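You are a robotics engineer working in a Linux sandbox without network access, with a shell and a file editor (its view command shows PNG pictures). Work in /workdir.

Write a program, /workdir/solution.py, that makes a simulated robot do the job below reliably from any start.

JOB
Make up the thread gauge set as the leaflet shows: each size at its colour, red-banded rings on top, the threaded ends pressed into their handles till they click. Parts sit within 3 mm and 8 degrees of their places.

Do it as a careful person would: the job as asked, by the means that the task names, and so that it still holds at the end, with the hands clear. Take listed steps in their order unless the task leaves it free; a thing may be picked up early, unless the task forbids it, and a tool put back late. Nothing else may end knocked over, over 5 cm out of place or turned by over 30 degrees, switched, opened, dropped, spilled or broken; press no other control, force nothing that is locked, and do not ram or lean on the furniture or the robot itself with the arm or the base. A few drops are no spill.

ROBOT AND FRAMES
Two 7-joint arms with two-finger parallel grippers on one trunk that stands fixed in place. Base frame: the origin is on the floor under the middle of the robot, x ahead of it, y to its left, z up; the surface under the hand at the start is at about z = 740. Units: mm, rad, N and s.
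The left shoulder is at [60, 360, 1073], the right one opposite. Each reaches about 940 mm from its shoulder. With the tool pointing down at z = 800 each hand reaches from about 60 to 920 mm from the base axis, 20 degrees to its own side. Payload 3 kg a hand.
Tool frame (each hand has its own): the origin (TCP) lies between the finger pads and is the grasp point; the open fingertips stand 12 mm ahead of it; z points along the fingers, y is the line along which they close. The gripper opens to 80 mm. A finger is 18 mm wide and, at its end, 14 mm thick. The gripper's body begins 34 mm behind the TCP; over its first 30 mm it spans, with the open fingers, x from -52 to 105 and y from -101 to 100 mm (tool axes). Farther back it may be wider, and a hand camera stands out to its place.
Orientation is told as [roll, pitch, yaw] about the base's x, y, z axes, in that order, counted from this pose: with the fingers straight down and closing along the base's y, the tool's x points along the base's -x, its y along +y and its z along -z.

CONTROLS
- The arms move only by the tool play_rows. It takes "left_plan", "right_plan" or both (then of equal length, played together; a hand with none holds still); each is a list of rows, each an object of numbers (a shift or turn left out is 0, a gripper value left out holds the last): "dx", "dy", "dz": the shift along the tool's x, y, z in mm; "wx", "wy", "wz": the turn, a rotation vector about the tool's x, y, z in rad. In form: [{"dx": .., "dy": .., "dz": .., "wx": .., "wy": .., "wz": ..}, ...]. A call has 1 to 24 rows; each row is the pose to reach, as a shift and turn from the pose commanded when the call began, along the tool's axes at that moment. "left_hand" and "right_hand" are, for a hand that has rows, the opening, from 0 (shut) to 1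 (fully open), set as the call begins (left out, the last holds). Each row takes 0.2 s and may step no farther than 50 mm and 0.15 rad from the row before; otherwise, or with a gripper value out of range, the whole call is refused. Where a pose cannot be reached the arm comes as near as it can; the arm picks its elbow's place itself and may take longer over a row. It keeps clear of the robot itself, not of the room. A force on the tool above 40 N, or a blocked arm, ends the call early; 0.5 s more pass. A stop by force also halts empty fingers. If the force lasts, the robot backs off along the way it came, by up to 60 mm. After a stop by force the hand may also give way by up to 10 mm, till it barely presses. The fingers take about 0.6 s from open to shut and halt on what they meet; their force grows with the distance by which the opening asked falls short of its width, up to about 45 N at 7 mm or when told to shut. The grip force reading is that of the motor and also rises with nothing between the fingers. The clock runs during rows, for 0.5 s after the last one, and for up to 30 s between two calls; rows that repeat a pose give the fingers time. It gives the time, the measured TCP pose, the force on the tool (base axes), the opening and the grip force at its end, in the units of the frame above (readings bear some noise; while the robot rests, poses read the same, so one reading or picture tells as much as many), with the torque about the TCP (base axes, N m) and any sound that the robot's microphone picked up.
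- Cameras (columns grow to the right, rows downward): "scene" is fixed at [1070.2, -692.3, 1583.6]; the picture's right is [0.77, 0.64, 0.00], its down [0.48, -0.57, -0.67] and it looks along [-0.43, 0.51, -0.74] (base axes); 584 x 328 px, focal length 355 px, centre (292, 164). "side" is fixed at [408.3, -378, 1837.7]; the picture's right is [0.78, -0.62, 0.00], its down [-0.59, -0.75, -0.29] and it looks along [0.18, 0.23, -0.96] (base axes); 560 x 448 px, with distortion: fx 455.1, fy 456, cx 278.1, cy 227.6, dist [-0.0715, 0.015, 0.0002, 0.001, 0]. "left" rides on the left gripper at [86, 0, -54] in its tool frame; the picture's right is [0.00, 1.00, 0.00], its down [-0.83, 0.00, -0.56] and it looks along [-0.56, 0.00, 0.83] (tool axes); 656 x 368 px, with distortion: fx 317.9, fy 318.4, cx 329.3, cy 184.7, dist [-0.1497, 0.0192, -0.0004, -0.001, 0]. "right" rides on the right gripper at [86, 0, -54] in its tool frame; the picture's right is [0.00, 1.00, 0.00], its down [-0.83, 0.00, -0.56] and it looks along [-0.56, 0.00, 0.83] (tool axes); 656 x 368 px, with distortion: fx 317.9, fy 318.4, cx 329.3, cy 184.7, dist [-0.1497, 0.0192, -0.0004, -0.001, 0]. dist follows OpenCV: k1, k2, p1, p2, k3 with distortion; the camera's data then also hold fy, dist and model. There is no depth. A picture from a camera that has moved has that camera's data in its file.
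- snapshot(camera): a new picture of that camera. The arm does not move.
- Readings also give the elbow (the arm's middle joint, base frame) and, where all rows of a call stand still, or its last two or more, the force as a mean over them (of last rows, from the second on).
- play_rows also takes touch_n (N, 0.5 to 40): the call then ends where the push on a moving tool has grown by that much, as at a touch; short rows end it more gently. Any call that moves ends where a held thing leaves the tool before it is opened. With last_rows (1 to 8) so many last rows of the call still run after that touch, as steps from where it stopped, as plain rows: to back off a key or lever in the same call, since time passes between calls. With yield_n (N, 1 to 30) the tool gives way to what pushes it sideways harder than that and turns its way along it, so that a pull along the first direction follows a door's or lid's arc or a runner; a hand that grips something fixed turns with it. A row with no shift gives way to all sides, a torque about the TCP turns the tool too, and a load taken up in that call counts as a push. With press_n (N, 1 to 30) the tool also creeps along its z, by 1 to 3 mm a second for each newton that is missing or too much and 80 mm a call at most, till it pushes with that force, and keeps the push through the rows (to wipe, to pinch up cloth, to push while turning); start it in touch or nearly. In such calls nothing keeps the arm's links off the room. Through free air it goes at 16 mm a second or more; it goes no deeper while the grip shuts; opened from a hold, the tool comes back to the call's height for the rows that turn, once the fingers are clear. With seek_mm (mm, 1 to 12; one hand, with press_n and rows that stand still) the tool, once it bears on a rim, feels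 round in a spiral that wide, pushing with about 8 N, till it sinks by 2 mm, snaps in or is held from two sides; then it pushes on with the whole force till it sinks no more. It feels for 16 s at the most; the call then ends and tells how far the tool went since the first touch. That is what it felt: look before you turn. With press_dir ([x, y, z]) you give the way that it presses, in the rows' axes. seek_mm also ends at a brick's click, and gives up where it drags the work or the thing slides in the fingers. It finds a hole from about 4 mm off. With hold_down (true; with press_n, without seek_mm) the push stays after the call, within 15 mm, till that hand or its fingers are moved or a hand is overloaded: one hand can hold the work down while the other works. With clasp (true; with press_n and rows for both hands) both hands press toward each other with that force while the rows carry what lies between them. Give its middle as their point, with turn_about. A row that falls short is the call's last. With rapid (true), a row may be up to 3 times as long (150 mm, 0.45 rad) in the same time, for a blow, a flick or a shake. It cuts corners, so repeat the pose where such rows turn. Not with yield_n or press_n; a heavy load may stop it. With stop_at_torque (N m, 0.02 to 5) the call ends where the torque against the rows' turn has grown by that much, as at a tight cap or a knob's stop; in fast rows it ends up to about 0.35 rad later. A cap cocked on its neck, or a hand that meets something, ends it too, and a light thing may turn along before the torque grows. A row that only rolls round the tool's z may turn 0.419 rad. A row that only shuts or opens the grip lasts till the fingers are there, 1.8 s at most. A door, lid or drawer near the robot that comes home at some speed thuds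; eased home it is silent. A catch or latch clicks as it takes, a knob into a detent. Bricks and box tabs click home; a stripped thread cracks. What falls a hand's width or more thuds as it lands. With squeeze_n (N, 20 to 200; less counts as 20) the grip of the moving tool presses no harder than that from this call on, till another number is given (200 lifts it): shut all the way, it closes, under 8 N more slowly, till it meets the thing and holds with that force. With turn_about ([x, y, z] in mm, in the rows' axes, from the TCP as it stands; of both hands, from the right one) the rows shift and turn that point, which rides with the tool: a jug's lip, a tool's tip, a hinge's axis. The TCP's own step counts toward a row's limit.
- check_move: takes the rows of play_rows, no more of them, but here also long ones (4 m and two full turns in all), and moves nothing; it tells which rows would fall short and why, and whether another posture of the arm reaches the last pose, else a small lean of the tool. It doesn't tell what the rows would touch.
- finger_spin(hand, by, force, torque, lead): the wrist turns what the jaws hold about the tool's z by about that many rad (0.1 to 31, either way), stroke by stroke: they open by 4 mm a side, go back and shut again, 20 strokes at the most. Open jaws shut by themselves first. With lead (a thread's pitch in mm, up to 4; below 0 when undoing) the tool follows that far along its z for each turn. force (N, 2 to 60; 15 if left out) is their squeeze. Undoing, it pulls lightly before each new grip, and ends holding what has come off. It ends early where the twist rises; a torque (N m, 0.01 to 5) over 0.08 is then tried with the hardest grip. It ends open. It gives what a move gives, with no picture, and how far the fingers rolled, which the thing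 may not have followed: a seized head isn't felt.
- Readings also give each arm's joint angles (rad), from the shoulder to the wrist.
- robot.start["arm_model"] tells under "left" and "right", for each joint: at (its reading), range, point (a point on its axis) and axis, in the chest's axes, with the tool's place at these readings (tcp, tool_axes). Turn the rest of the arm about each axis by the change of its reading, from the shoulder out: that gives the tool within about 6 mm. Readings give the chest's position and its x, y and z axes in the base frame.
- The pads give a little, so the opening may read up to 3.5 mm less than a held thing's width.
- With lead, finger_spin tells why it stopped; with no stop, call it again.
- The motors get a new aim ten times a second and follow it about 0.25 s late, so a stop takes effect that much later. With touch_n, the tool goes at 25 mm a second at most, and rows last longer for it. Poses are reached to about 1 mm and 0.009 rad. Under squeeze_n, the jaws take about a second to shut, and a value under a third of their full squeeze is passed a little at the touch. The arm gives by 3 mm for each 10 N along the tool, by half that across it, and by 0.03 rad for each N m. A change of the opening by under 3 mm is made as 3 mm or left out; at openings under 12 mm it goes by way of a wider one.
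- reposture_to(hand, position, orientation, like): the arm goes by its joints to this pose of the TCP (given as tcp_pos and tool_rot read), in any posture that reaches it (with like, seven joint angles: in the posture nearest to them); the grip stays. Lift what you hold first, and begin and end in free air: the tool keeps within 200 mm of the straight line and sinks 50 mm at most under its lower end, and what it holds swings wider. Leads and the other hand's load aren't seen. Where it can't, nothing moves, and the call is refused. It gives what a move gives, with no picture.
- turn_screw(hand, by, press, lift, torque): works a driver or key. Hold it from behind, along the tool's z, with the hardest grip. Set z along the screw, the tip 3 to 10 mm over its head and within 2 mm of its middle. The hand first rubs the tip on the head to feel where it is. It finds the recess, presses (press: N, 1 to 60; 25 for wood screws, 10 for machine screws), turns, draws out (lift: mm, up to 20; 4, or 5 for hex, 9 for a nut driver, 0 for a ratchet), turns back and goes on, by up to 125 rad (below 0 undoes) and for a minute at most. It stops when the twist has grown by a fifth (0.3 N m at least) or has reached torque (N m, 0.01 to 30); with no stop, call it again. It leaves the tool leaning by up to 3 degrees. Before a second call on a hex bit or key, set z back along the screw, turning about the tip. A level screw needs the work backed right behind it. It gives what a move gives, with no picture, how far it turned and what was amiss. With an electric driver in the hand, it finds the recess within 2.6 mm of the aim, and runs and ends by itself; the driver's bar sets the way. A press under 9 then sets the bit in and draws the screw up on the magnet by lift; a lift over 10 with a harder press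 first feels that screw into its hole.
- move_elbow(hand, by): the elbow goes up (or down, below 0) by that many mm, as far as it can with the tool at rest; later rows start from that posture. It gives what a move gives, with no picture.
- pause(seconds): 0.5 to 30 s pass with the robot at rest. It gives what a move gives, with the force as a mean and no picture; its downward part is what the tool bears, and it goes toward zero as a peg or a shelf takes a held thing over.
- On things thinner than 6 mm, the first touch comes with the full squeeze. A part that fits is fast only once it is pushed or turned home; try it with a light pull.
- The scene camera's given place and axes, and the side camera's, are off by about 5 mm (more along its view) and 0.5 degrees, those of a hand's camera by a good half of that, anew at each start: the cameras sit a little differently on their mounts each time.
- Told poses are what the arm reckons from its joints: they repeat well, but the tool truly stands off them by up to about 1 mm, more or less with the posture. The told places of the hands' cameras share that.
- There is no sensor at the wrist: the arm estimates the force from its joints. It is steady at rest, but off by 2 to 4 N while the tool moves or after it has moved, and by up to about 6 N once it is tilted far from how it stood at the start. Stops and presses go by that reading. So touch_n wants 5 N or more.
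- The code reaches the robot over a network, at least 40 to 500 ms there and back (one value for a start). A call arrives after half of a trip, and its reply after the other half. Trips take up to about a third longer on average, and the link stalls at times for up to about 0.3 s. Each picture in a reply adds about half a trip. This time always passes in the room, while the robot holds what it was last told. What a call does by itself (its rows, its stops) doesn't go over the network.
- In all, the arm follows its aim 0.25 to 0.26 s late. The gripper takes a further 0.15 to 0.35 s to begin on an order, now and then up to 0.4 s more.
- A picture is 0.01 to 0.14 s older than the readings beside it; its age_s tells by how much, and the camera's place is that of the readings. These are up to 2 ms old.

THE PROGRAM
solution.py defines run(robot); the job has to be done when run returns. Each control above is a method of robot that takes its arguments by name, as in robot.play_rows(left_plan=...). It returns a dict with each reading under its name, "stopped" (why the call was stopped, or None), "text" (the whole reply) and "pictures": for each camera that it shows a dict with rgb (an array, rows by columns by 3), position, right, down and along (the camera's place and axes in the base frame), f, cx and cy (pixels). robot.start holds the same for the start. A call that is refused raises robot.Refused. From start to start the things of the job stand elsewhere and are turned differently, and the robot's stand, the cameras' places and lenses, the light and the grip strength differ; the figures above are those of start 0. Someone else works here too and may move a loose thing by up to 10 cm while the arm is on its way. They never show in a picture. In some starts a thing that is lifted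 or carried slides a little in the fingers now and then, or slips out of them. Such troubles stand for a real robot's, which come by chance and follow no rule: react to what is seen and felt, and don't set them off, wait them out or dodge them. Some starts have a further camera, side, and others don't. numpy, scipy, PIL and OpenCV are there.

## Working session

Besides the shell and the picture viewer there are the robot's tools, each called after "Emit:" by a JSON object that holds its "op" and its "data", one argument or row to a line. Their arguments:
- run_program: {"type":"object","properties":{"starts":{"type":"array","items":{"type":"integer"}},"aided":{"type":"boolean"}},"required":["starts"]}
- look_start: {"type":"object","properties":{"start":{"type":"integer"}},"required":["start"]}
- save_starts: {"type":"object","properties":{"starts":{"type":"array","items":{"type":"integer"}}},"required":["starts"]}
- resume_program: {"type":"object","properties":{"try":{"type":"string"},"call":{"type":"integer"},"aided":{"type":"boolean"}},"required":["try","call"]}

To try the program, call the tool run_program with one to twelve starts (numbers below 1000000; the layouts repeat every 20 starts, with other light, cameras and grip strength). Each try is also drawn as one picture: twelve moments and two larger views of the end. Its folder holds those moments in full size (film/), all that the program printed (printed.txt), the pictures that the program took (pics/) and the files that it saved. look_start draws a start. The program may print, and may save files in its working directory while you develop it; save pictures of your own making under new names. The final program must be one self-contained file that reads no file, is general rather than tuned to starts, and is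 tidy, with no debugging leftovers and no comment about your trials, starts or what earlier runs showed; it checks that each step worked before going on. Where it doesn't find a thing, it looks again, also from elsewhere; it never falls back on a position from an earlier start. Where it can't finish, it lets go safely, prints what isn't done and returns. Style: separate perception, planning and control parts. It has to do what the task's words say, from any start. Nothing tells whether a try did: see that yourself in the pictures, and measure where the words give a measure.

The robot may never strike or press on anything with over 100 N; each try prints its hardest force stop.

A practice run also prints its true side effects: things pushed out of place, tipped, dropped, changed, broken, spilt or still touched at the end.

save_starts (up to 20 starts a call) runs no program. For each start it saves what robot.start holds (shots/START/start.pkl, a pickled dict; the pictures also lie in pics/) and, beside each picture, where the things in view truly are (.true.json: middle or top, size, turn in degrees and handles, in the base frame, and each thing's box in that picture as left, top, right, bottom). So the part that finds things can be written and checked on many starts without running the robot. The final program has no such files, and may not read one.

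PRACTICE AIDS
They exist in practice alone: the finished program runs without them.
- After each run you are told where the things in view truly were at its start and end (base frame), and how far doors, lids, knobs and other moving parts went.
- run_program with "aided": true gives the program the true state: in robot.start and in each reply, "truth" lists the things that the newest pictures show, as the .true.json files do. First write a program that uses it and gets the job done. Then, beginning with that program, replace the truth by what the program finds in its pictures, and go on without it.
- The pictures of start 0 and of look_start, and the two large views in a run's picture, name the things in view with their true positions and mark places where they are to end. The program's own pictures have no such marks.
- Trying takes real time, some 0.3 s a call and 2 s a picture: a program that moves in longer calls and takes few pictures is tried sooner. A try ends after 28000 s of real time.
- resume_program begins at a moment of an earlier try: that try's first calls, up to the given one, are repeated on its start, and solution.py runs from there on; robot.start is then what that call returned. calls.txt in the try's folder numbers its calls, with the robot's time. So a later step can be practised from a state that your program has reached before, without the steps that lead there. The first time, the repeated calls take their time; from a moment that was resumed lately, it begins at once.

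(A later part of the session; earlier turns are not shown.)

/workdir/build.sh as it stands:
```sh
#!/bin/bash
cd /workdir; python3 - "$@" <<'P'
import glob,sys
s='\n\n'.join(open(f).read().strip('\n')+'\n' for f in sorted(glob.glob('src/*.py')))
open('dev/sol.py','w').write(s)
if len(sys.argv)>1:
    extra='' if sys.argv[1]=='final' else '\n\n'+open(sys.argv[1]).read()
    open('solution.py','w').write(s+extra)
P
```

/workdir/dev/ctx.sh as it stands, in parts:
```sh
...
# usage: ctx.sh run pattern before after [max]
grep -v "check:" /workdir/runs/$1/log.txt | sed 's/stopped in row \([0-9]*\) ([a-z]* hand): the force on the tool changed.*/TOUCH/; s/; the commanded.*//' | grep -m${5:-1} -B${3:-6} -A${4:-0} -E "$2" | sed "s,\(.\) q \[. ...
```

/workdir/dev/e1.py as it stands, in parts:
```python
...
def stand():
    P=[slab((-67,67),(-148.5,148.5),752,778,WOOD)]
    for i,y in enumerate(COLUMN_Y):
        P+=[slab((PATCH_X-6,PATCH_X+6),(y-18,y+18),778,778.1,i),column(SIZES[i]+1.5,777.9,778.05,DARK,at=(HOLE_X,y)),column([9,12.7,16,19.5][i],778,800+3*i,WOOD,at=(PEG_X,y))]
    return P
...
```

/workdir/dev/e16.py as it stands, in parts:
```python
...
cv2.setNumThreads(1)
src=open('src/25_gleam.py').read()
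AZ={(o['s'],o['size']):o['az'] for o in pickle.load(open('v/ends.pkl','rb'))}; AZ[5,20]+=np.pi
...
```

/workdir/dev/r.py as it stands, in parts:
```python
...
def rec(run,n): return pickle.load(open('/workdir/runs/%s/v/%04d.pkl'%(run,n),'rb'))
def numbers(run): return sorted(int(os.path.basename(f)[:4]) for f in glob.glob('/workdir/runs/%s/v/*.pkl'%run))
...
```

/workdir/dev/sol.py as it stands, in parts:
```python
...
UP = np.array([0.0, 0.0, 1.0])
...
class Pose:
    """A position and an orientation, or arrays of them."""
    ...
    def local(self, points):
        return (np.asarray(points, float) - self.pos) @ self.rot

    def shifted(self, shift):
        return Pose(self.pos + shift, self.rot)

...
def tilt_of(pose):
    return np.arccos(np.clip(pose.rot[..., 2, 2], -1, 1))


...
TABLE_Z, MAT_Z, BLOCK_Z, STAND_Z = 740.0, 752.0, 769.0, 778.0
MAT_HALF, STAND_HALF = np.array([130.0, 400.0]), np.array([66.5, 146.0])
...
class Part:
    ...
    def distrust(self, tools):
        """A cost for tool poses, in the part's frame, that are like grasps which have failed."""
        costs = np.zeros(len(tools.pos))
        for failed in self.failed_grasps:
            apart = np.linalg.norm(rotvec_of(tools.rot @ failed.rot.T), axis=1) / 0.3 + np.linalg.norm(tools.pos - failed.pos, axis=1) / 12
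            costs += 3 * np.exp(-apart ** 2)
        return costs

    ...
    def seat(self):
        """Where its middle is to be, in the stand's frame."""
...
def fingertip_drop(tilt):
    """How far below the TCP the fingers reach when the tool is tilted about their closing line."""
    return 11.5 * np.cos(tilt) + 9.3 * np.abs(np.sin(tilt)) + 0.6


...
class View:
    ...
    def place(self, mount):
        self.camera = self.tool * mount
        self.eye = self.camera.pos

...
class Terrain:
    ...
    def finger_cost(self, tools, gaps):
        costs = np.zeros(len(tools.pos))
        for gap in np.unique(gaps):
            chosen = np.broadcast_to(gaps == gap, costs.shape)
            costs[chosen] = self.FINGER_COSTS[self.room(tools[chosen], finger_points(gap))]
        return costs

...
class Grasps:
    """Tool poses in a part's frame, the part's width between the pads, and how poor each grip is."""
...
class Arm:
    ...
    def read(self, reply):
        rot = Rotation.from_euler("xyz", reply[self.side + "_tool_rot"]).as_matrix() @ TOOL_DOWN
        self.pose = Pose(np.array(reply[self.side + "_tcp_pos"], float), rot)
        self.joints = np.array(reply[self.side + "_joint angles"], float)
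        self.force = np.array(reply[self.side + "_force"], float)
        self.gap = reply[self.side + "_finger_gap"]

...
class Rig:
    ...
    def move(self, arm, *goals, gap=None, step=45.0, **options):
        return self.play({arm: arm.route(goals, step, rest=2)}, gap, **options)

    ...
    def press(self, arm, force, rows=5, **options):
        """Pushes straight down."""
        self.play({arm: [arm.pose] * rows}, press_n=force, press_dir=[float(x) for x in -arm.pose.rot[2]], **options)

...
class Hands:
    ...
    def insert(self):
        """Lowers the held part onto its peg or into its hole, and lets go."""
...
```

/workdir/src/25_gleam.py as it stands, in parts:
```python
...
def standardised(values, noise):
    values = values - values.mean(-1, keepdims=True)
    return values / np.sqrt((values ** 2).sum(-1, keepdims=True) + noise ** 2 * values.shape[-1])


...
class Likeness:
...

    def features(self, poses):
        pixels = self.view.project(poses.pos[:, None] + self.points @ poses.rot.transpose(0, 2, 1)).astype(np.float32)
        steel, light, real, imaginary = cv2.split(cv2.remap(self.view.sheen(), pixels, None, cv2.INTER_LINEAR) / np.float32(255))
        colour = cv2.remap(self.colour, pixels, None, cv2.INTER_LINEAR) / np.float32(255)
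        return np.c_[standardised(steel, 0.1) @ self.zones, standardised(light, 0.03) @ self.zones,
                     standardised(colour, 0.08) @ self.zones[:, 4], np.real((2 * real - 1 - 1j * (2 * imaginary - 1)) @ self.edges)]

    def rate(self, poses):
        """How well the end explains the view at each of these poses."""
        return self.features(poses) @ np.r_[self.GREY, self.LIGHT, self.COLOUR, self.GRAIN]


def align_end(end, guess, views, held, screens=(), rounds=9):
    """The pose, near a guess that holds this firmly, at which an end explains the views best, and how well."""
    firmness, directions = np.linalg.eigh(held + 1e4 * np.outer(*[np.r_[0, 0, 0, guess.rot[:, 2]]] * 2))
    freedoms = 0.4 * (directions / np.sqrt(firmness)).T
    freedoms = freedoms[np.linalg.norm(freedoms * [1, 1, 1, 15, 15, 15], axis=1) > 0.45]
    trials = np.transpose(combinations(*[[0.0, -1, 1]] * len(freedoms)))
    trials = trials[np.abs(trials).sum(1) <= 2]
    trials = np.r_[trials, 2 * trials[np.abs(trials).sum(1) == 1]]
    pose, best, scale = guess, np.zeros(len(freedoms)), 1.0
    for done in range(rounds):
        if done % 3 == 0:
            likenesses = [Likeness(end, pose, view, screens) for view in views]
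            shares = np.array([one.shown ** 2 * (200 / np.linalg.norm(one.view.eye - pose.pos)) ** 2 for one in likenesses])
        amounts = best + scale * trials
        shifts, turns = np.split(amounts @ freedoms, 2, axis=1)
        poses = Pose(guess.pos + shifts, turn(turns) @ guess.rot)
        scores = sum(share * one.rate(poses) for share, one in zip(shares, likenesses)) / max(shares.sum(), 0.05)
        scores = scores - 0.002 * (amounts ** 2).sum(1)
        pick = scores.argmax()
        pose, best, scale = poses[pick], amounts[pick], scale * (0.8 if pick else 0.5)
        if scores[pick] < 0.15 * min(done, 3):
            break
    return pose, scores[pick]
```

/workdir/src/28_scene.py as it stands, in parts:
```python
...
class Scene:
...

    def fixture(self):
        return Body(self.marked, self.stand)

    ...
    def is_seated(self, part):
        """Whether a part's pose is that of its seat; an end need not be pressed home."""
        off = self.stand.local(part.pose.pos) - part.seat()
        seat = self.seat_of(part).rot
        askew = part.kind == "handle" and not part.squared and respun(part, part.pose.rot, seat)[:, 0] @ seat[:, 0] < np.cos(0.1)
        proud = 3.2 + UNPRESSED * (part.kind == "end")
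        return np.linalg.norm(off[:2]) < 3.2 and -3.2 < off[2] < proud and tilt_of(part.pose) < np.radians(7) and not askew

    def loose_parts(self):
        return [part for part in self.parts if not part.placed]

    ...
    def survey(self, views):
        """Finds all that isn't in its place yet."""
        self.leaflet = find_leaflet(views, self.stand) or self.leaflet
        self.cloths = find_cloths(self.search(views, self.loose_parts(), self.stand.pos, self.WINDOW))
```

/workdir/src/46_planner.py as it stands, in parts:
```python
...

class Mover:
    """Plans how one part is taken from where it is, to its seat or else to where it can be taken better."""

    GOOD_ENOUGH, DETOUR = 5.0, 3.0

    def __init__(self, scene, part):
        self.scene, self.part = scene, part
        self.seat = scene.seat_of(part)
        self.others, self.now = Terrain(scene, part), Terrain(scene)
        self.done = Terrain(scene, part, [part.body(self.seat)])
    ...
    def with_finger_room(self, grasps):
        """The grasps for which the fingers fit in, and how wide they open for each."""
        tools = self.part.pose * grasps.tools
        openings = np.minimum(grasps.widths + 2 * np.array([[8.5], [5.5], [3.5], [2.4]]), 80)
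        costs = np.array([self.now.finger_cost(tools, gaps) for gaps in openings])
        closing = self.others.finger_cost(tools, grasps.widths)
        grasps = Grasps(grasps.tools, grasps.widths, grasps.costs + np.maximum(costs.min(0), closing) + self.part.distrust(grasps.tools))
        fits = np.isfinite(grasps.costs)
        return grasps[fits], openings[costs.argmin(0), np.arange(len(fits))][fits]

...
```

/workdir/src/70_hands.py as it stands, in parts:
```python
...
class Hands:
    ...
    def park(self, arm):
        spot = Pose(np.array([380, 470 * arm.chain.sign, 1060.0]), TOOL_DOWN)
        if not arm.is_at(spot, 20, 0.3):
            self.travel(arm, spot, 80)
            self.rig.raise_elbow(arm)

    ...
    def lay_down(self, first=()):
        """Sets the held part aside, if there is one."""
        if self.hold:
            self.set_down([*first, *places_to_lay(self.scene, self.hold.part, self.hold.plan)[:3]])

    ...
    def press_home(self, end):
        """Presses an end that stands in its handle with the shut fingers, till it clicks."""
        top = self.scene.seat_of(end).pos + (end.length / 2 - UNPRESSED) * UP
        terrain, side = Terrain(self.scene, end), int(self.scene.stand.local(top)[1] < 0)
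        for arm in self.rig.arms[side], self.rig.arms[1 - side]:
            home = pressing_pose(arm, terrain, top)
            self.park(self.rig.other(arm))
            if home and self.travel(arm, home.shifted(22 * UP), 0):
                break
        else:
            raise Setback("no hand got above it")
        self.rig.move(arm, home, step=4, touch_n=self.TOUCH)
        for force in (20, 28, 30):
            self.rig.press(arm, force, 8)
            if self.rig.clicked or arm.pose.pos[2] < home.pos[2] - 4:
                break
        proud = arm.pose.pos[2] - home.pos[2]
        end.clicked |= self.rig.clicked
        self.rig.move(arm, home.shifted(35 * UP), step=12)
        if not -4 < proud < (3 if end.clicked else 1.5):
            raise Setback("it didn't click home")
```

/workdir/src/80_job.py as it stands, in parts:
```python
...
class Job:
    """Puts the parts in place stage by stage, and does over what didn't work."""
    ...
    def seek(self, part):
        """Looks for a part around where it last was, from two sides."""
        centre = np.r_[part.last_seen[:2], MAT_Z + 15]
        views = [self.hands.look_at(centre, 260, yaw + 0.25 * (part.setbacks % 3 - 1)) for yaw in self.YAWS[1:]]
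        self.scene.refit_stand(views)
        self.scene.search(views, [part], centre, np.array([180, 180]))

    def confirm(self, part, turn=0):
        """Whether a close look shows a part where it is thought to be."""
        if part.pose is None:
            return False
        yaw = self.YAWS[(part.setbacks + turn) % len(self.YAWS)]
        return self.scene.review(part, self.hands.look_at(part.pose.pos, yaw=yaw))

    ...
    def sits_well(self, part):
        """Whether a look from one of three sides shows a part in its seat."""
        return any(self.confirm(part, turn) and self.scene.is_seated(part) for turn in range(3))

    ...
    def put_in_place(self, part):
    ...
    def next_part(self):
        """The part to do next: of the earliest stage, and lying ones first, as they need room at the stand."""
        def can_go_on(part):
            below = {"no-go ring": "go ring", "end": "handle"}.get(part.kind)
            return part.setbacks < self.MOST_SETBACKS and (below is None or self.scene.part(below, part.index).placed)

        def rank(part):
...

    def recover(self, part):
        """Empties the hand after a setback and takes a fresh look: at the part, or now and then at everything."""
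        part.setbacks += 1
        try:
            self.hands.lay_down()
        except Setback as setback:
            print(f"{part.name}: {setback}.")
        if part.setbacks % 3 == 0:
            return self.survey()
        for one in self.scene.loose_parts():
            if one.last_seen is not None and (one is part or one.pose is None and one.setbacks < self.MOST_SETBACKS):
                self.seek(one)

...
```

```bash
cd /workdir && sed -n '/== M16 go ring/,/== M24 go ring/p' runs/017_start18/log.txt | grep -v check: | sed 's/stopped in row \([0-9]*\) ([a-z]* hand): the force on the tool changed.*/TOUCH/; s/; the commanded.*//' | cut -c1-220; python3 - <<'E'
import sys; sys.path.insert(0,'/workdir/dev')
from r import *
last=None
for n in numbers('017_start18'):
    R=rec('017_start18',n); T=R['truth']
    k='M12 handle'; k2='M24 end'
    cur=(tuple(T[k]['centre']) if k in T else None, tuple(T[k2]['centre']) if k2 in T else None)
    if cur!=last and n<130: print(n,cur)
    last=cur
E
```

```text
42 177 == M16 go ring clock 83.2
44 181   review M16 go ring True [0.59, 0.57] err [-1.1 -0.7 -0.6] t1/0 seat  
45 183   plan M16 go ring left seat c1.8 b-12 o8.5 w44.0 h7 az135
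47 187   review M16 go ring True [0.55, 0.55] err [-0.8 -0.3 -0.8] t0/0 seat  
49 190     play l {'touch_n': 8.0} [560.2  87.1 766.6] F [ 0.7 -1.3  0.6] g 60.9   
51 198   picked gap 44.3 q [ 0.4  0.5  0.1  2.3 -0.1  0.1  0.1]
53 204   sight_in shift [ 0.2  0.1 -0.3] rot [ 0.2  0.  -0. ] err [-0.6 -0.6  0.4] t0/0 goal [542.6 -86.2 792.9] stand [ 560.3 -135.7   -0.3] q [ 0.6  0.6  0.2  2.  -0.2  0.4  0.1]
56 210     play l {'touch_n': 8.0} [542.6 -86.2 815.1] F [-0.2  0.1 -2.4] g 44.3 TOUCH
57 214     play l {'press_n': 9} [542.6 -85.7 803.2] F [-0.9  1.7  4.7] g 44.3   
61 224   review M16 go ring True [0.38] err [-1.4 -0.7 -0.7] t1/0 seat [-0.5  0.3 -0. ] 
61 224 == M20 go ring clock 113.1
64 231   review M20 go ring True [0.58, 0.54] err [-0.9 -0.5 -0.2] t1/0 seat  
65 232   plan M20 go ring right seat c0.8 b0 o8.5 w52.3 h5 az-45
68 238   review M20 go ring True [0.46, 0.51] err [-0.7 -0.6 -0.7] t0/0 seat  
70 240     play r {'touch_n': 8.0} [ 446.5 -355.   765.1] F [-0.6 -0.5 -0.7] g 69.1   
72 251   picked gap 52.5 q [-0.2  0.2  0.1  2.7 -0.1  0.2 -2.2]
74 256   sight_in shift [ 2.8 -0.  -1.8] rot [-0.1 -0.7 -0. ] err [-0.  -1.5  1.4] t1/1 goal [ 542.3 -155.2  789.8] stand [ 562.7 -136.4    0.2] q [ 0.1  0.3  0.2  2.3 -0.2  0.5 -1.8]
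77 262     play r {'touch_n': 8.0} [ 542.6 -155.3  790.8] F [-0.9 -0.4  0.9] g 52.5   
82 285   review M20 go ring True [0.38] err [ 0.2 -0.7 -1.1] t1/0 seat [-0.2  0.5 -0.8] 
82 285 == M24 go ring clock 152.1
2 ((655.0, 140.0, 791.0), (520.0, -500.0, 776.0))
74 ((656.0, 140.0, 791.0), (523.0, -500.0, 776.0))
```

```bash
cd /workdir && grep -h "snap" runs/01[4-7]_*/log.txt | sed "s/.*play . //; s/\[.*//" | sort | uniq -c; grep -h -c "press_n': 30" runs/01[4-7]_*/log.txt | tr '\n' ' '; echo; grep -h -E "left the tool|thud|SETBACK" runs/01[4-6]_*/log.txt | sed 's/^[0-9 ]*//' | cut -c1-90 | sed 's/\[.*\] g [0-9.]*//' | sort | uniq -c | sort -rn | head -30
```

```text
      1 1069 3154   pressed True 'snap'
      1 1187 3974   pressed True 'snap'
      1 275 785   pressed True 'snap'
      1 289 1013   pressed True 'snap'
      1 294 1010   pressed True 'snap'
      1 301 923   pressed True 'snap'
      1 306 1075   pressed True 'snap'
      1 307 965   pressed True 'snap'
      1 311 934   pressed True 'snap'
      1 319 1186   pressed True 'snap'
      1 331 1079   pressed True 'snap'
      1 334 1187   pressed True 'snap'
      1 338 1077   pressed True 'snap'
      1 338 992   pressed True 'snap'
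      1 340 1265   pressed True 'snap'
      1 345 1275   pressed True 'snap'
      1 353 1104   pressed True 'snap'
      1 354 1201   pressed True 'snap'
      1 361 1222   pressed True 'snap'
      1 361 1320   pressed True 'snap'
      1 364 1383   pressed True 'snap'
      1 370 1157   pressed True 'snap'
      1 370 1211   pressed True 'snap'
      1 373 1082   pressed True 'snap'
      1 375 1157   pressed True 'snap'
      1 378 1226   pressed True 'snap'
      1 378 1244   pressed True 'snap'
      1 381 1361   pressed True 'snap'
      1 385 1473   pressed True 'snap'
      1 386 1488   pressed True 'snap'
      1 395 1297   pressed True 'snap'
      1 400 1862   pressed True 'snap'
      1 402 1448   pressed True 'snap'
      1 408 1415   pressed True 'snap'
      1 418 1661   pressed True 'snap'
      1 420 1349   pressed True 'snap'
      1 426 1998   pressed True 'snap'
      1 429 1422   pressed True 'snap'
      1 429 1610   pressed True 'snap'
      1 452 1755   pressed True 'snap'
      1 458 1599   pressed True 'snap'
      1 468 1525   pressed True 'snap'
      1 472 1688   pressed True 'snap'
      1 487 1575   pressed True 'snap'
      1 497 1685   pressed True 'snap'
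      1 535 1930   pressed True 'snap'
      1 559 2032   pressed True 'snap'
      1 814 2524   pressed True 'snap'
      1 854 2683   pressed True 'snap'
      1 896 2865   pressed True 'snap'
     63 {'press_n': 20} 
      4 {'press_n': 28} 
      7 {'press_n': 30} 
      1 {'press_n': 9} 
1 0 0 1 0 0 0 0 1 0 1 1 0 2 0 0 0 0 0 0 
     26 SETBACK it has been moved
     22 SETBACK it wasn't found
      9 SETBACK there is no room to take it
      8 SETBACK its pose stayed uncertain
      7 SETBACK it slipped out of the fingers
      4 play l {}  stopped in row 3 (left hand): the h
      3 SETBACK it doesn't sit right
      3 SETBACK it didn't go in
      2 SETBACK the fingers met something on the way down
      2 SETBACK the arm didn't get above it
      1 play r {}  stopped in row 3 (right hand): t
      1 play r {}  stopped in row 3 (right hand): 
      1 play l {}  stopped in row 4 (left hand): the h
      1 SETBACK the fingers shut to 8 mm instead of 16 mm
      1 SETBACK the fingers shut to 6 mm instead of 9 mm
      1 SETBACK the fingers shut to 14 mm instead of 12 mm
      1 SETBACK the fingers shut to 11 mm instead of 7 mm
      1 SETBACK the fingers shut to 10 mm instead of 13 mm
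```

```bash
cd /workdir && python3 - <<'E'
def sub(fn,a,b):
    s=open(fn).read(); assert s.count(a)==1,(fn,a,s.count(a)); open(fn,'w').write(s.replace(a,b))
# mat edge cost
sub('src/46_planner.py','''class Mover:
''','''def shoves_mat(stand, tools, widths):
    """Whether a fingertip closes across the mat's edge, barely above it."""
    tips = tools.pos + np.multiply.outer([-1, 1], (widths / 2 + 7.5)[:, None] * tools.rot[:, :, 1])
    beyond = (np.abs(stand.local(tips)[..., :2]) - MAT_HALF).max(-1)
    heights = tools.pos[:, 2] - fingertip_drop(tilt_of(Pose(0, -tools.rot))) - MAT_Z
    return ((beyond > -3) & (beyond < 14)).any(0) & (heights < 3)


class Mover:
''')
sub('src/46_planner.py','''        closing = self.others.finger_cost(tools, grasps.widths)
        grasps = Grasps(grasps.tools, grasps.widths, grasps.costs + np.maximum(costs.min(0), closing) + self.part.distrust(grasps.tools))
''','''        cramped = np.maximum(costs.min(0), self.others.finger_cost(tools, grasps.widths))
        risks = 1.5 * shoves_mat(self.scene.stand, tools, grasps.widths) + self.part.distrust(grasps.tools)
        grasps = replace(grasps, costs=grasps.costs + cramped + risks)
''')
# gleam: merge features into rate
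sub('src/25_gleam.py','''    def features(self, poses):
''','''    def rate(self, poses):
        """How well the end explains the view at each of these poses."""
''')
s=open('src/25_gleam.py').read()
i=s.index("        return np.c_[standardised(steel"); j=s.index("def align_end")
s=s[:i]+'''        grain = 2 * real - 1 - 1j * (2 * imaginary - 1)
        return (standardised(steel, 0.1) @ self.zones @ self.GREY + standardised(light, 0.03) @ self.zones @ self.LIGHT
                + standardised(colour, 0.08) @ self.zones[:, 4] * self.COLOUR + np.real(grain @ self.edges) @ self.GRAIN)


'''+s[j:]
open('src/25_gleam.py','w').write(s)
# press
sub('src/70_hands.py','''        for force in (20, 28, 30):
            self.rig.press(arm, force, 8)
            if self.rig.clicked or arm.pose.pos[2] < home.pos[2] - 4:
                break
''','''        for force in (20, 28):
            self.rig.press(arm, force, 8)
            if self.rig.clicked or arm.pose.pos[2] < home.pos[2] - 4:
                break
        else:
            self.rig.move(arm, home.shifted(-11 * UP), step=1, touch_n=34)
''')
# job
sub('src/80_job.py','''    def confirm(self, part, turn=0):''','''    def confirm(self, part, side=0):''')
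sub('src/80_job.py','''(part.setbacks + turn)''','''(part.setbacks + side)''')
sub('src/80_job.py','''self.confirm(part, turn) and self.scene.is_seated(part) for turn in range(3))''','''self.confirm(part, side) and self.scene.is_seated(part) for side in range(3))''')
sub('src/80_job.py','''        def can_go_on(part):
            below = {"no-go ring": "go ring", "end": "handle"}.get(part.kind)
            return part.setbacks < self.MOST_SETBACKS and (below is None or self.scene.part(below, part.index).placed)
''','''        def can_go_on(part):
            below = self.scene.below(part)
            return part.setbacks < self.MOST_SETBACKS and (below is None or below.placed)
''')
sub('src/28_scene.py','''    def fixture(self):
''','''    def below(self, part):
        """The part that this one is to sit on, if any."""
        kind = {"no-go ring": "go ring", "end": "handle"}.get(part.kind)
        return kind and self.part(kind, part.index)

    def fixture(self):
''')
s=open('src/80_job.py').read()
i=s.index("    def recover(self")
s=s[:i]+'''    def empty_hand(self):
        try:
            self.hands.lay_down()
        except Setback as setback:
            print(f"While setting a part aside: {setback}.")

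    def recover(self, part):
        """Empties the hand after a setback and takes a fresh look: at the part, or now and then at everything."""
        part.setbacks += 1
        self.empty_hand()
        if part.setbacks % 3 == 0:
            return self.survey()
        for one in self.scene.loose_parts():
            if one.last_seen is not None and (one is part or one.pose is None and one.setbacks < self.MOST_SETBACKS):
                self.seek(one)

    def inspect(self):
        """Looks each stack over from the top down; parts that have left their seats count as loose again."""
        for part in filter(self.scene.below, self.scene.parts):
            while part and not (part.placed and self.sits_well(part)):
                if part.placed:
                    print(f"{part.name}: it has left its seat.")
                    part.placed, part.setbacks = False, part.setbacks + 1
                part = self.scene.below(part)

    def work(self):
        while self.next_part():
            while part := self.next_part():
                try:
                    self.put_in_place(part)
                except Setback as setback:
                    print(f"{part.name}: {setback}.")
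                    self.recover(part)
            self.inspect()

    def run(self):
        self.survey()
        if self.scene.stand is None:
            print("Not done: the stand wasn't found, so no part is in its place.")
            return
        try:
            self.work()
        finally:
            self.empty_hand()
            for arm in self.rig.arms:
                self.hands.park(arm)
            left = [part.name for part in self.scene.loose_parts()]
            print("Not done: " + ", ".join(left) + "." if left else "The set is made up.")


def run(robot):
    Job(robot).run()
'''
open('src/80_job.py','w').write(s)
E
./build.sh dev/t_log.py; export OMP_NUM_THREADS=1 OPENBLAS_NUM_THREADS=1; cp v/o0.txt v/p0.txt; cp v/o1.txt v/p1.txt; (python3 dev/e19.py 0 1 2 3 4 5 6 7 8 9 > v/o0.txt 2>&1 & python3 dev/e19.py 10 11 12 13 14 15 16 17 18 19 > v/o1.txt 2>&1; wait; diff <(cat v/p0.txt v/p1.txt | cut -d' ' -f1,3-) <(cat v/o0.txt v/o1.txt| cut -d' ' -f1,3-)); cd dev; python3 e28.py 14 | cut -c1-200
```

```text
2c2
< 1 H24> r6.2 b-105 o8 h19 w33 | E16> l8.7 b90 o6 h0 w42 | E20> r8.1 b-90 o8 h0 w44
---
> 1 H24> r6.2 b-105 o8 h19 w33 | E16> l8.8 b110 o8 h0 w42 | E20> r8.1 b-90 o8 h0 w44
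4,5c4,5
< 3 H16> l10.4 b180 o2 h0 w75 | E12> l8.3 b89 o8 h-16 w6 | E16> l7.6 b-82 o4 h-1 w16 | E20 r4.9 b82 o8 h19 a-14
< 4 H20> r8.6 b180 o2 h0 w75 | H24> r6.6 b-105 o8 h10 w33 | E12> l8.4 b-89 o8 h-16 w6
---
> 3 H16> l11.0 b90 o2 h0 w76 | E12> l8.3 b89 o8 h-16 w6 | E16> l7.6 b-82 o4 h-1 w16 | E20 r4.9 b82 o8 h19 a-14
> 4 H20> r9.3 b180 o2 h0 w75 | H24> r6.6 b-105 o8 h10 w33 | E12> l9.1 b-89 o8 h-16 w6 | E16 r5.3 b68 o8 h9 a134
7c7
< 6 E12> l8.0 b89 o8 h-1 w12 | E20> r8.7 b110 o8 h0 w44
---
> 6 E12> l8.0 b89 o8 h-1 w12 | E16 l4.8 b-38 o8 h14 a-179 | E20> r8.8 b90 o8 h0 w44
9c9
< 8 E12> l8.5 b180 o8 h0 w39 | E16> l7.8 b180 o8 h0 w41 | E24> r7.0 b180 o8 h0 w45
---
> 8 N16 l3.2 b24 o8 h10 a179 | E12> l8.5 b180 o8 h0 w39 | E16> l7.8 b180 o8 h0 w41 | E24> r7.0 b180 o8 h0 w45
11,12c11,12
< 10 E12> l8.3 b180 o8 h0 w39 | E16> l7.3 b89 o8 h-1 w16
< 11 H20> r6.9 b89 o8 h-34 w19
---
> 10 E12> l8.5 b180 o8 h0 w39 | E16> l7.3 b89 o8 h-1 w16
> 11 H20> r6.9 b89 o8 h-34 w19 | E12 l5.1 b82 o8 h9 a-119
16,20c16,20
< 15 E20> r8.4 b110 o8 h0 w44
< 16 H16> l6.5 b-82 o9 h11 w24
< 17 E20 r5.6 b-68 o8 h9 a134
< 18 H20> r7.0 b-105 o8 h-34 w19 | H24> r6.6 b-105 o8 h19 w33 | E20> r6.3 b105 o8 h9 w20
< 19 H16> l6.9 b-89 o9 h0 w24 | E16> l10.2 b90 o4 h0 w42
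---
> 15 E12 l5.1 b82 o8 h9 a-105 | E20> r8.5 b110 o8 h0 w44
> 16 N16 l2.7 b24 o8 h12 a179 | H16> l6.5 b-82 o9 h11 w24
> 17 E12 l5.1 b82 o8 h9 a-120 | E20 r5.6 b-68 o8 h9 a134
> 18 H20> r7.0 b-105 o8 h-34 w19 | H24> r6.6 b-105 o8 h19 w33 | E20> r6.5 b89 o8 h4 w20
> 19 H16> l6.9 b-89 o9 h0 w24 | E16> l11.0 b90 o4 h0 w42
14 29s [0.41, 0.44, 0.37, 0.58] ['M16 handle spin -5', 'M24 handle spin 6']
```

```bash
cd /workdir && sed -i 's/risks = 1.5 \* shoves_mat(/risks = shoves_mat(/' src/46_planner.py && ./build.sh dev/t_log.py && python3 -m pyflakes dev/sol.py 2>&1 | head; python3 -c "import ast;ast.parse(open('solution.py').read())"
```

```text
python3.13: No module named pyflakes
```

Emit:
{"op": "run_program", "data": {
  "starts": [3,5,8,13,21,24],
  "aided": true
}}

```text
start 3: the program ran to its end; ended at 831 s after 427 calls; force stops 1, the hardest at 40 N; side effects: none; picture: runs/018_start3/film.png
truly, at the start (base frame, mm): twelve millimetre go ring middle [415.0, 257.0, 753.0], turned 16.0 degrees; twelve millimetre no-go ring middle [591.0, 305.0, 757.0], turned -13.0 degrees; yellow plug gauge handle middle [655.0, 290.0, 791.0], turned -90.0 degrees; sixteen millimetre go ring middle [568.0, 215.0, 760.0], turned -90.0 degrees; sixteen millimetre no-go ring middle [482.0, 303.0, 758.0], turned -90.0 degrees; green plug gauge handle middle [714.0, 157.0, 750.0], turned -158.0 degrees; twenty millimetre go ring middle [499.0, -206.0, 761.0], turned -178.0 degrees; twenty millimetre no-go ring middle [551.0, -291.0, 758.0], turned -155.0 degrees; blue plug gauge handle middle [646.0, -317.0, 789.0], turned -66.0 degrees; twenty-four millimetre go ring middle [568.0, -185.0, 762.0], turned -90.0 degrees; twenty-four millimetre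 no-go ring middle [452.0, -313.0, 759.0], turned -23.0 degrees; purple plug gauge handle middle [683.0, -156.0, 789.0], turned -72.0 degrees; twelve millimetre go end middle [547.0, 353.0, 758.0], turned 163.0 degrees; sixteen millimetre go end middle [527.0, 443.0, 748.0], turned -136.0 degrees; twenty millimetre go end middle [573.0, -360.0, 762.0], turned -179.0 degrees; twenty-four millimetre go end middle [520.0, -350.0, 776.0], turned -90.0 degrees
truly, at the end (base frame, mm): twelve millimetre go ring middle [542.0, 128.0, 785.0], turned 17.0 degrees; twelve millimetre no-go ring middle [542.0, 128.0, 797.0], turned -13.0 degrees; yellow plug gauge handle middle [602.0, 128.0, 800.0], turned -90.0 degrees; sixteen millimetre go ring middle [542.0, 66.0, 786.0], turned -90.0 degrees; sixteen millimetre no-go ring middle [542.0, 66.0, 800.0], turned -89.0 degrees; green plug gauge handle middle [602.0, 66.0, 800.0], turned 150.0 degrees; twenty millimetre go ring middle [542.0, -5.0, 787.0], turned -178.0 degrees; twenty millimetre no-go ring middle [542.0, -6.0, 802.0], turned -170.0 degrees; blue plug gauge handle middle [602.0, -6.0, 800.0], turned -90.0 degrees; twenty-four millimetre go ring middle [541.0, -83.0, 788.0], turned -91.0 degrees; twenty-four millimetre no-go ring middle [542.0, -84.0, 805.0], turned -22.0 degrees; purple plug gauge handle middle [602.0, -84.0, 800.0], turned -90.0 degrees; twelve millimetre go end middle [602.0, 128.0, 843.0], turned 48.0 degrees; sixteen millimetre go end middle [602.0, 66.0, 843.0], turned 171.0 degrees; twenty millimetre go end middle [602.0, -6.0, 844.0], turned -9.0 degrees; twenty-four millimetre go end middle [602.0, -84.0, 846.0], turned -91.0 degrees
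The set is made up.

start 5: the program ran to its end; ended at 816 s after 425 calls; force stops 0; side effects: none; picture: runs/018_start5/film.png
truly, at the start (base frame, mm): twelve millimetre go ring middle [391.0, 119.0, 759.0], turned 31.0 degrees; twelve millimetre no-go ring middle [486.0, 281.0, 757.0], turned -72.0 degrees; yellow plug gauge handle middle [605.0, 290.0, 791.0], turned -90.0 degrees; sixteen millimetre go ring middle [518.0, 215.0, 760.0], turned -90.0 degrees; sixteen millimetre no-go ring middle [421.0, 272.0, 758.0], turned 100.0 degrees; green plug gauge handle middle [628.0, 131.0, 789.0], turned 34.0 degrees; twenty millimetre go ring middle [348.0, -239.0, 749.0], turned -43.0 degrees; twenty millimetre no-go ring middle [516.0, -285.0, 758.0], turned 3.0 degrees; blue plug gauge handle middle [632.0, -317.0, 789.0], turned 30.0 degrees; twenty-four millimetre go ring middle [518.0, -185.0, 762.0], turned -90.0 degrees; twenty-four millimetre no-go ring middle [432.0, -273.0, 759.0], turned -90.0 degrees; purple plug gauge handle middle [607.0, -107.0, 766.0], turned 100.0 degrees; twelve millimetre go end middle [523.0, 391.0, 758.0], turned 121.0 degrees; sixteen millimetre go end middle [433.0, 342.0, 760.0], turned 157.0 degrees; twenty millimetre go end middle [590.0, -360.0, 762.0], turned -54.0 degrees; twenty-four millimetre go end middle [423.0, -355.0, 764.0], turned 75.0 degrees
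truly, at the end (base frame, mm): twelve millimetre go ring middle [493.0, 128.0, 785.0], turned 33.0 degrees; twelve millimetre no-go ring middle [493.0, 128.0, 797.0], turned -71.0 degrees; yellow plug gauge handle middle [552.0, 128.0, 800.0], turned -90.0 degrees; sixteen millimetre go ring middle [493.0, 65.0, 786.0], turned -90.0 degrees; sixteen millimetre no-go ring middle [493.0, 65.0, 800.0], turned 100.0 degrees; green plug gauge handle middle [553.0, 65.0, 800.0], turned 30.0 degrees; twenty millimetre go ring middle [493.0, -6.0, 787.0], turned -42.0 degrees; twenty millimetre no-go ring middle [493.0, -6.0, 802.0], turned 4.0 degrees; blue plug gauge handle middle [552.0, -6.0, 800.0], turned 30.0 degrees; twenty-four millimetre go ring middle [493.0, -84.0, 788.0], turned -90.0 degrees; twenty-four millimetre no-go ring middle [493.0, -84.0, 805.0], turned -91.0 degrees; purple plug gauge handle middle [552.0, -84.0, 800.0], turned 91.0 degrees; twelve millimetre go end middle [552.0, 128.0, 842.0], turned 51.0 degrees; sixteen millimetre go end middle [553.0, 65.0, 843.0], turned 34.0 degrees; twenty millimetre go end middle [552.0, -6.0, 844.0], turned -3.0 degrees; twenty-four millimetre go end middle [552.0, -84.0, 845.0], turned -47.0 degrees
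The set is made up.

start 8: the program ran to its end; ended at 871 s after 468 calls; force stops 0; side effects: none; picture: runs/018_start8/film.png
truly, at the start (base frame, mm): twelve millimetre go ring middle [395.0, 22.0, 747.0], turned -35.0 degrees; twelve millimetre no-go ring middle [571.0, 133.0, 757.0], turned 28.0 degrees; yellow plug gauge handle middle [655.0, 140.0, 791.0], turned -90.0 degrees; sixteen millimetre go ring middle [568.0, 65.0, 760.0], turned -90.0 degrees; sixteen millimetre no-go ring middle [427.0, 159.0, 757.0], turned -93.0 degrees; green plug gauge handle middle [625.0, 72.0, 789.0], turned -52.0 degrees; twenty millimetre go ring middle [398.0, -283.0, 749.0], turned -127.0 degrees; twenty millimetre no-go ring middle [542.0, -426.0, 758.0], turned 67.0 degrees; blue plug gauge handle middle [655.0, -410.0, 791.0], turned -90.0 degrees; twenty-four millimetre go ring middle [568.0, -335.0, 762.0], turned -90.0 degrees; twenty-four millimetre no-go ring middle [411.0, -432.0, 754.0], turned -147.0 degrees; purple plug gauge handle middle [655.0, -340.0, 791.0], turned -90.0 degrees; twelve millimetre go end middle [583.0, 231.0, 758.0], turned 1.0 degrees; sixteen millimetre go end middle [492.0, 236.0, 760.0], turned -25.0 degrees; twenty millimetre go end middle [562.0, -484.0, 762.0], turned 3.0 degrees; twenty-four millimetre go end middle [478.0, -502.0, 764.0], turned 172.0 degrees
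truly, at the end (base frame, mm): twelve millimetre go ring middle [540.0, -21.0, 785.0], turned -36.0 degrees; twelve millimetre no-go ring middle [541.0, -21.0, 797.0], turned 23.0 degrees; yellow plug gauge handle middle [600.0, -22.0, 800.0], turned -90.0 degrees; sixteen millimetre go ring middle [540.0, -85.0, 786.0], turned -90.0 degrees; sixteen millimetre no-go ring middle [541.0, -85.0, 800.0], turned -91.0 degrees; green plug gauge handle middle [601.0, -84.0, 800.0], turned -30.0 degrees; twenty millimetre go ring middle [540.0, -155.0, 787.0], turned -127.0 degrees; twenty millimetre no-go ring middle [541.0, -156.0, 802.0], turned 67.0 degrees; blue plug gauge handle middle [600.0, -156.0, 800.0], turned -90.0 degrees; twenty-four millimetre go ring middle [541.0, -234.0, 788.0], turned -89.0 degrees; twenty-four millimetre no-go ring middle [541.0, -234.0, 805.0], turned -152.0 degrees; purple plug gauge handle middle [601.0, -234.0, 800.0], turned -90.0 degrees; twelve millimetre go end middle [601.0, -22.0, 842.0], turned 71.0 degrees; sixteen millimetre go end middle [601.0, -84.0, 843.0], turned 46.0 degrees; twenty millimetre go end middle [600.0, -156.0, 844.0], turned 155.0 degrees; twenty-four millimetre go end middle [601.0, -234.0, 845.0], turned 81.0 degrees
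M12 no-go ring: it slipped out of the fingers.
M16 end: it slipped out of the fingers.
The set is made up.

start 13: the program ran to its end; ended at 864 s after 467 calls; force stops 0; side effects: none; picture: runs/018_start13/film.png
truly, at the start (base frame, mm): twelve millimetre go ring middle [461.0, 83.0, 753.0], turned 174.0 degrees; twelve millimetre no-go ring middle [645.0, 205.0, 757.0], turned 157.0 degrees; yellow plug gauge handle middle [705.0, 190.0, 791.0], turned -90.0 degrees; sixteen millimetre go ring middle [601.0, 129.0, 760.0], turned 106.0 degrees; sixteen millimetre no-go ring middle [449.0, 162.0, 746.0], turned 67.0 degrees; green plug gauge handle middle [705.0, 120.0, 791.0], turned -90.0 degrees; twenty millimetre go ring middle [494.0, -213.0, 761.0], turned -154.0 degrees; twenty millimetre no-go ring middle [631.0, -371.0, 758.0], turned -168.0 degrees; blue plug gauge handle middle [705.0, -360.0, 791.0], turned -90.0 degrees; twenty-four millimetre go ring middle [618.0, -285.0, 762.0], turned -90.0 degrees; twenty-four millimetre no-go ring middle [441.0, -318.0, 747.0], turned -12.0 degrees; purple plug gauge handle middle [725.0, -243.0, 789.0], turned 169.0 degrees; twelve millimetre go end middle [675.0, 311.0, 758.0], turned -123.0 degrees; sixteen millimetre go end middle [535.0, 283.0, 760.0], turned -11.0 degrees; twenty millimetre go end middle [625.0, -456.0, 762.0], turned -14.0 degrees; twenty-four millimetre go end middle [571.0, -422.0, 764.0], turned -90.0 degrees
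truly, at the end (base frame, mm): twelve millimetre go ring middle [593.0, 28.0, 785.0], turned 177.0 degrees; twelve millimetre no-go ring middle [593.0, 28.0, 797.0], turned 173.0 degrees; yellow plug gauge handle middle [653.0, 28.0, 800.0], turned -90.0 degrees; sixteen millimetre go ring middle [593.0, -35.0, 786.0], turned 104.0 degrees; sixteen millimetre no-go ring middle [593.0, -35.0, 800.0], turned 67.0 degrees; green plug gauge handle middle [653.0, -35.0, 800.0], turned -90.0 degrees; twenty millimetre go ring middle [593.0, -106.0, 787.0], turned -154.0 degrees; twenty millimetre no-go ring middle [593.0, -106.0, 802.0], turned -168.0 degrees; blue plug gauge handle middle [653.0, -106.0, 800.0], turned -90.0 degrees; twenty-four millimetre go ring middle [593.0, -184.0, 788.0], turned -90.0 degrees; twenty-four millimetre no-go ring middle [593.0, -184.0, 805.0], turned -11.0 degrees; purple plug gauge handle middle [653.0, -184.0, 800.0], turned 150.0 degrees; twelve millimetre go end middle [653.0, 28.0, 842.0], turned 49.0 degrees; sixteen millimetre go end middle [653.0, -35.0, 843.0], turned 23.0 degrees; twenty millimetre go end middle [653.0, -106.0, 844.0], turned 161.0 degrees; twenty-four millimetre go end middle [653.0, -184.0, 845.0], turned -58.0 degrees
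M24 end: the fingers shut on 46 mm instead of 45 mm.
The set is made up.

start 21: the program ran to its end; ended at 803 s after 438 calls; force stops 0; side effects: none; picture: runs/018_start21/film.png
truly, at the start (base frame, mm): twelve millimetre go ring middle [365.0, 125.0, 753.0], turned 95.0 degrees; twelve millimetre no-go ring middle [518.0, 303.0, 757.0], turned -90.0 degrees; yellow plug gauge handle middle [605.0, 290.0, 791.0], turned -90.0 degrees; sixteen millimetre go ring middle [552.0, 213.0, 760.0], turned 22.0 degrees; sixteen millimetre no-go ring middle [432.0, 303.0, 758.0], turned -90.0 degrees; green plug gauge handle middle [604.0, 130.0, 789.0], turned -173.0 degrees; twenty millimetre go ring middle [356.0, -177.0, 755.0], turned 161.0 degrees; twenty millimetre no-go ring middle [450.0, -266.0, 758.0], turned 98.0 degrees; blue plug gauge handle middle [613.0, -301.0, 789.0], turned 89.0 degrees; twenty-four millimetre go ring middle [518.0, -185.0, 762.0], turned -90.0 degrees; twenty-four millimetre no-go ring middle [375.0, -279.0, 757.0], turned -2.0 degrees; purple plug gauge handle middle [685.0, -207.0, 754.0], turned 87.0 degrees; twelve millimetre go end middle [570.0, 318.0, 758.0], turned -146.0 degrees; sixteen millimetre go end middle [367.0, 364.0, 748.0], turned 170.0 degrees; twenty millimetre go end middle [562.0, -384.0, 762.0], turned -105.0 degrees; twenty-four millimetre go end middle [292.0, -351.0, 752.0], turned -176.0 degrees
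truly, at the end (base frame, mm): twelve millimetre go ring middle [492.0, 128.0, 785.0], turned 96.0 degrees; twelve millimetre no-go ring middle [493.0, 128.0, 797.0], turned -90.0 degrees; yellow plug gauge handle middle [553.0, 128.0, 800.0], turned -89.0 degrees; sixteen millimetre go ring middle [492.0, 64.0, 786.0], turned -24.0 degrees; sixteen millimetre no-go ring middle [492.0, 65.0, 800.0], turned -88.0 degrees; green plug gauge handle middle [552.0, 64.0, 800.0], turned -150.0 degrees; twenty millimetre go ring middle [493.0, -6.0, 787.0], turned 159.0 degrees; twenty millimetre no-go ring middle [493.0, -6.0, 802.0], turned 96.0 degrees; blue plug gauge handle middle [553.0, -6.0, 800.0], turned 90.0 degrees; twenty-four millimetre go ring middle [493.0, -84.0, 788.0], turned -90.0 degrees; twenty-four millimetre no-go ring middle [492.0, -84.0, 805.0], turned 14.0 degrees; purple plug gauge handle middle [553.0, -85.0, 800.0], turned -150.0 degrees; twelve millimetre go end middle [553.0, 128.0, 842.0], turned 56.0 degrees; sixteen millimetre go end middle [552.0, 64.0, 843.0], turned 138.0 degrees; twenty millimetre go end middle [553.0, -6.0, 844.0], turned 154.0 degrees; twenty-four millimetre go end middle [553.0, -85.0, 845.0], turned 33.0 degrees
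M16 handle: the fingers shut on 22 mm instead of 21 mm.
The set is made up.

start 24: the program ran to its end; ended at 825 s after 437 calls; force stops 0; side effects: none; picture: runs/018_start24/film.png
truly, at the start (base frame, mm): twelve millimetre go ring middle [414.0, 111.0, 759.0], turned 11.0 degrees; twelve millimetre no-go ring middle [487.0, 204.0, 757.0], turned -134.0 degrees; yellow plug gauge handle middle [605.0, 190.0, 791.0], turned -90.0 degrees; sixteen millimetre go ring middle [518.0, 115.0, 760.0], turned -90.0 degrees; sixteen millimetre no-go ring middle [326.0, 147.0, 746.0], turned 177.0 degrees; green plug gauge handle middle [635.0, 130.0, 789.0], turned -119.0 degrees; twenty millimetre go ring middle [402.0, -232.0, 761.0], turned 171.0 degrees; twenty millimetre no-go ring middle [518.0, -373.0, 758.0], turned -90.0 degrees; blue plug gauge handle middle [693.0, -296.0, 752.0], turned 86.0 degrees; twenty-four millimetre go ring middle [518.0, -285.0, 762.0], turned -90.0 degrees; twenty-four millimetre no-go ring middle [371.0, -378.0, 756.0], turned 154.0 degrees; purple plug gauge handle middle [695.0, -259.0, 754.0], turned 169.0 degrees; twelve millimetre go end middle [561.0, 314.0, 758.0], turned 28.0 degrees; sixteen millimetre go end middle [388.0, 226.0, 760.0], turned -88.0 degrees; twenty millimetre go end middle [582.0, -409.0, 762.0], turned 125.0 degrees; twenty-four millimetre go end middle [428.0, -473.0, 764.0], turned -43.0 degrees
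truly, at the end (base frame, mm): twelve millimetre go ring middle [492.0, 27.0, 785.0], turned 11.0 degrees; twelve millimetre no-go ring middle [493.0, 28.0, 797.0], turned -136.0 degrees; yellow plug gauge handle middle [552.0, 27.0, 800.0], turned -90.0 degrees; sixteen millimetre go ring middle [493.0, -36.0, 786.0], turned -90.0 degrees; sixteen millimetre no-go ring middle [493.0, -36.0, 800.0], turned 178.0 degrees; green plug gauge handle middle [553.0, -35.0, 800.0], turned -149.0 degrees; twenty millimetre go ring middle [492.0, -106.0, 787.0], turned 169.0 degrees; twenty millimetre no-go ring middle [493.0, -107.0, 802.0], turned -90.0 degrees; blue plug gauge handle middle [552.0, -107.0, 800.0], turned -150.0 degrees; twenty-four millimetre go ring middle [493.0, -185.0, 788.0], turned -90.0 degrees; twenty-four millimetre no-go ring middle [492.0, -184.0, 805.0], turned -174.0 degrees; purple plug gauge handle middle [553.0, -185.0, 800.0], turned -29.0 degrees; twelve millimetre go end middle [552.0, 27.0, 842.0], turned 78.0 degrees; sixteen millimetre go end middle [553.0, -35.0, 844.0], turned -176.0 degrees; twenty millimetre go end middle [552.0, -107.0, 844.0], turned 53.0 degrees; twenty-four millimetre go end middle [553.0, -185.0, 845.0], turned -27.0 degrees
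The set is made up.
```

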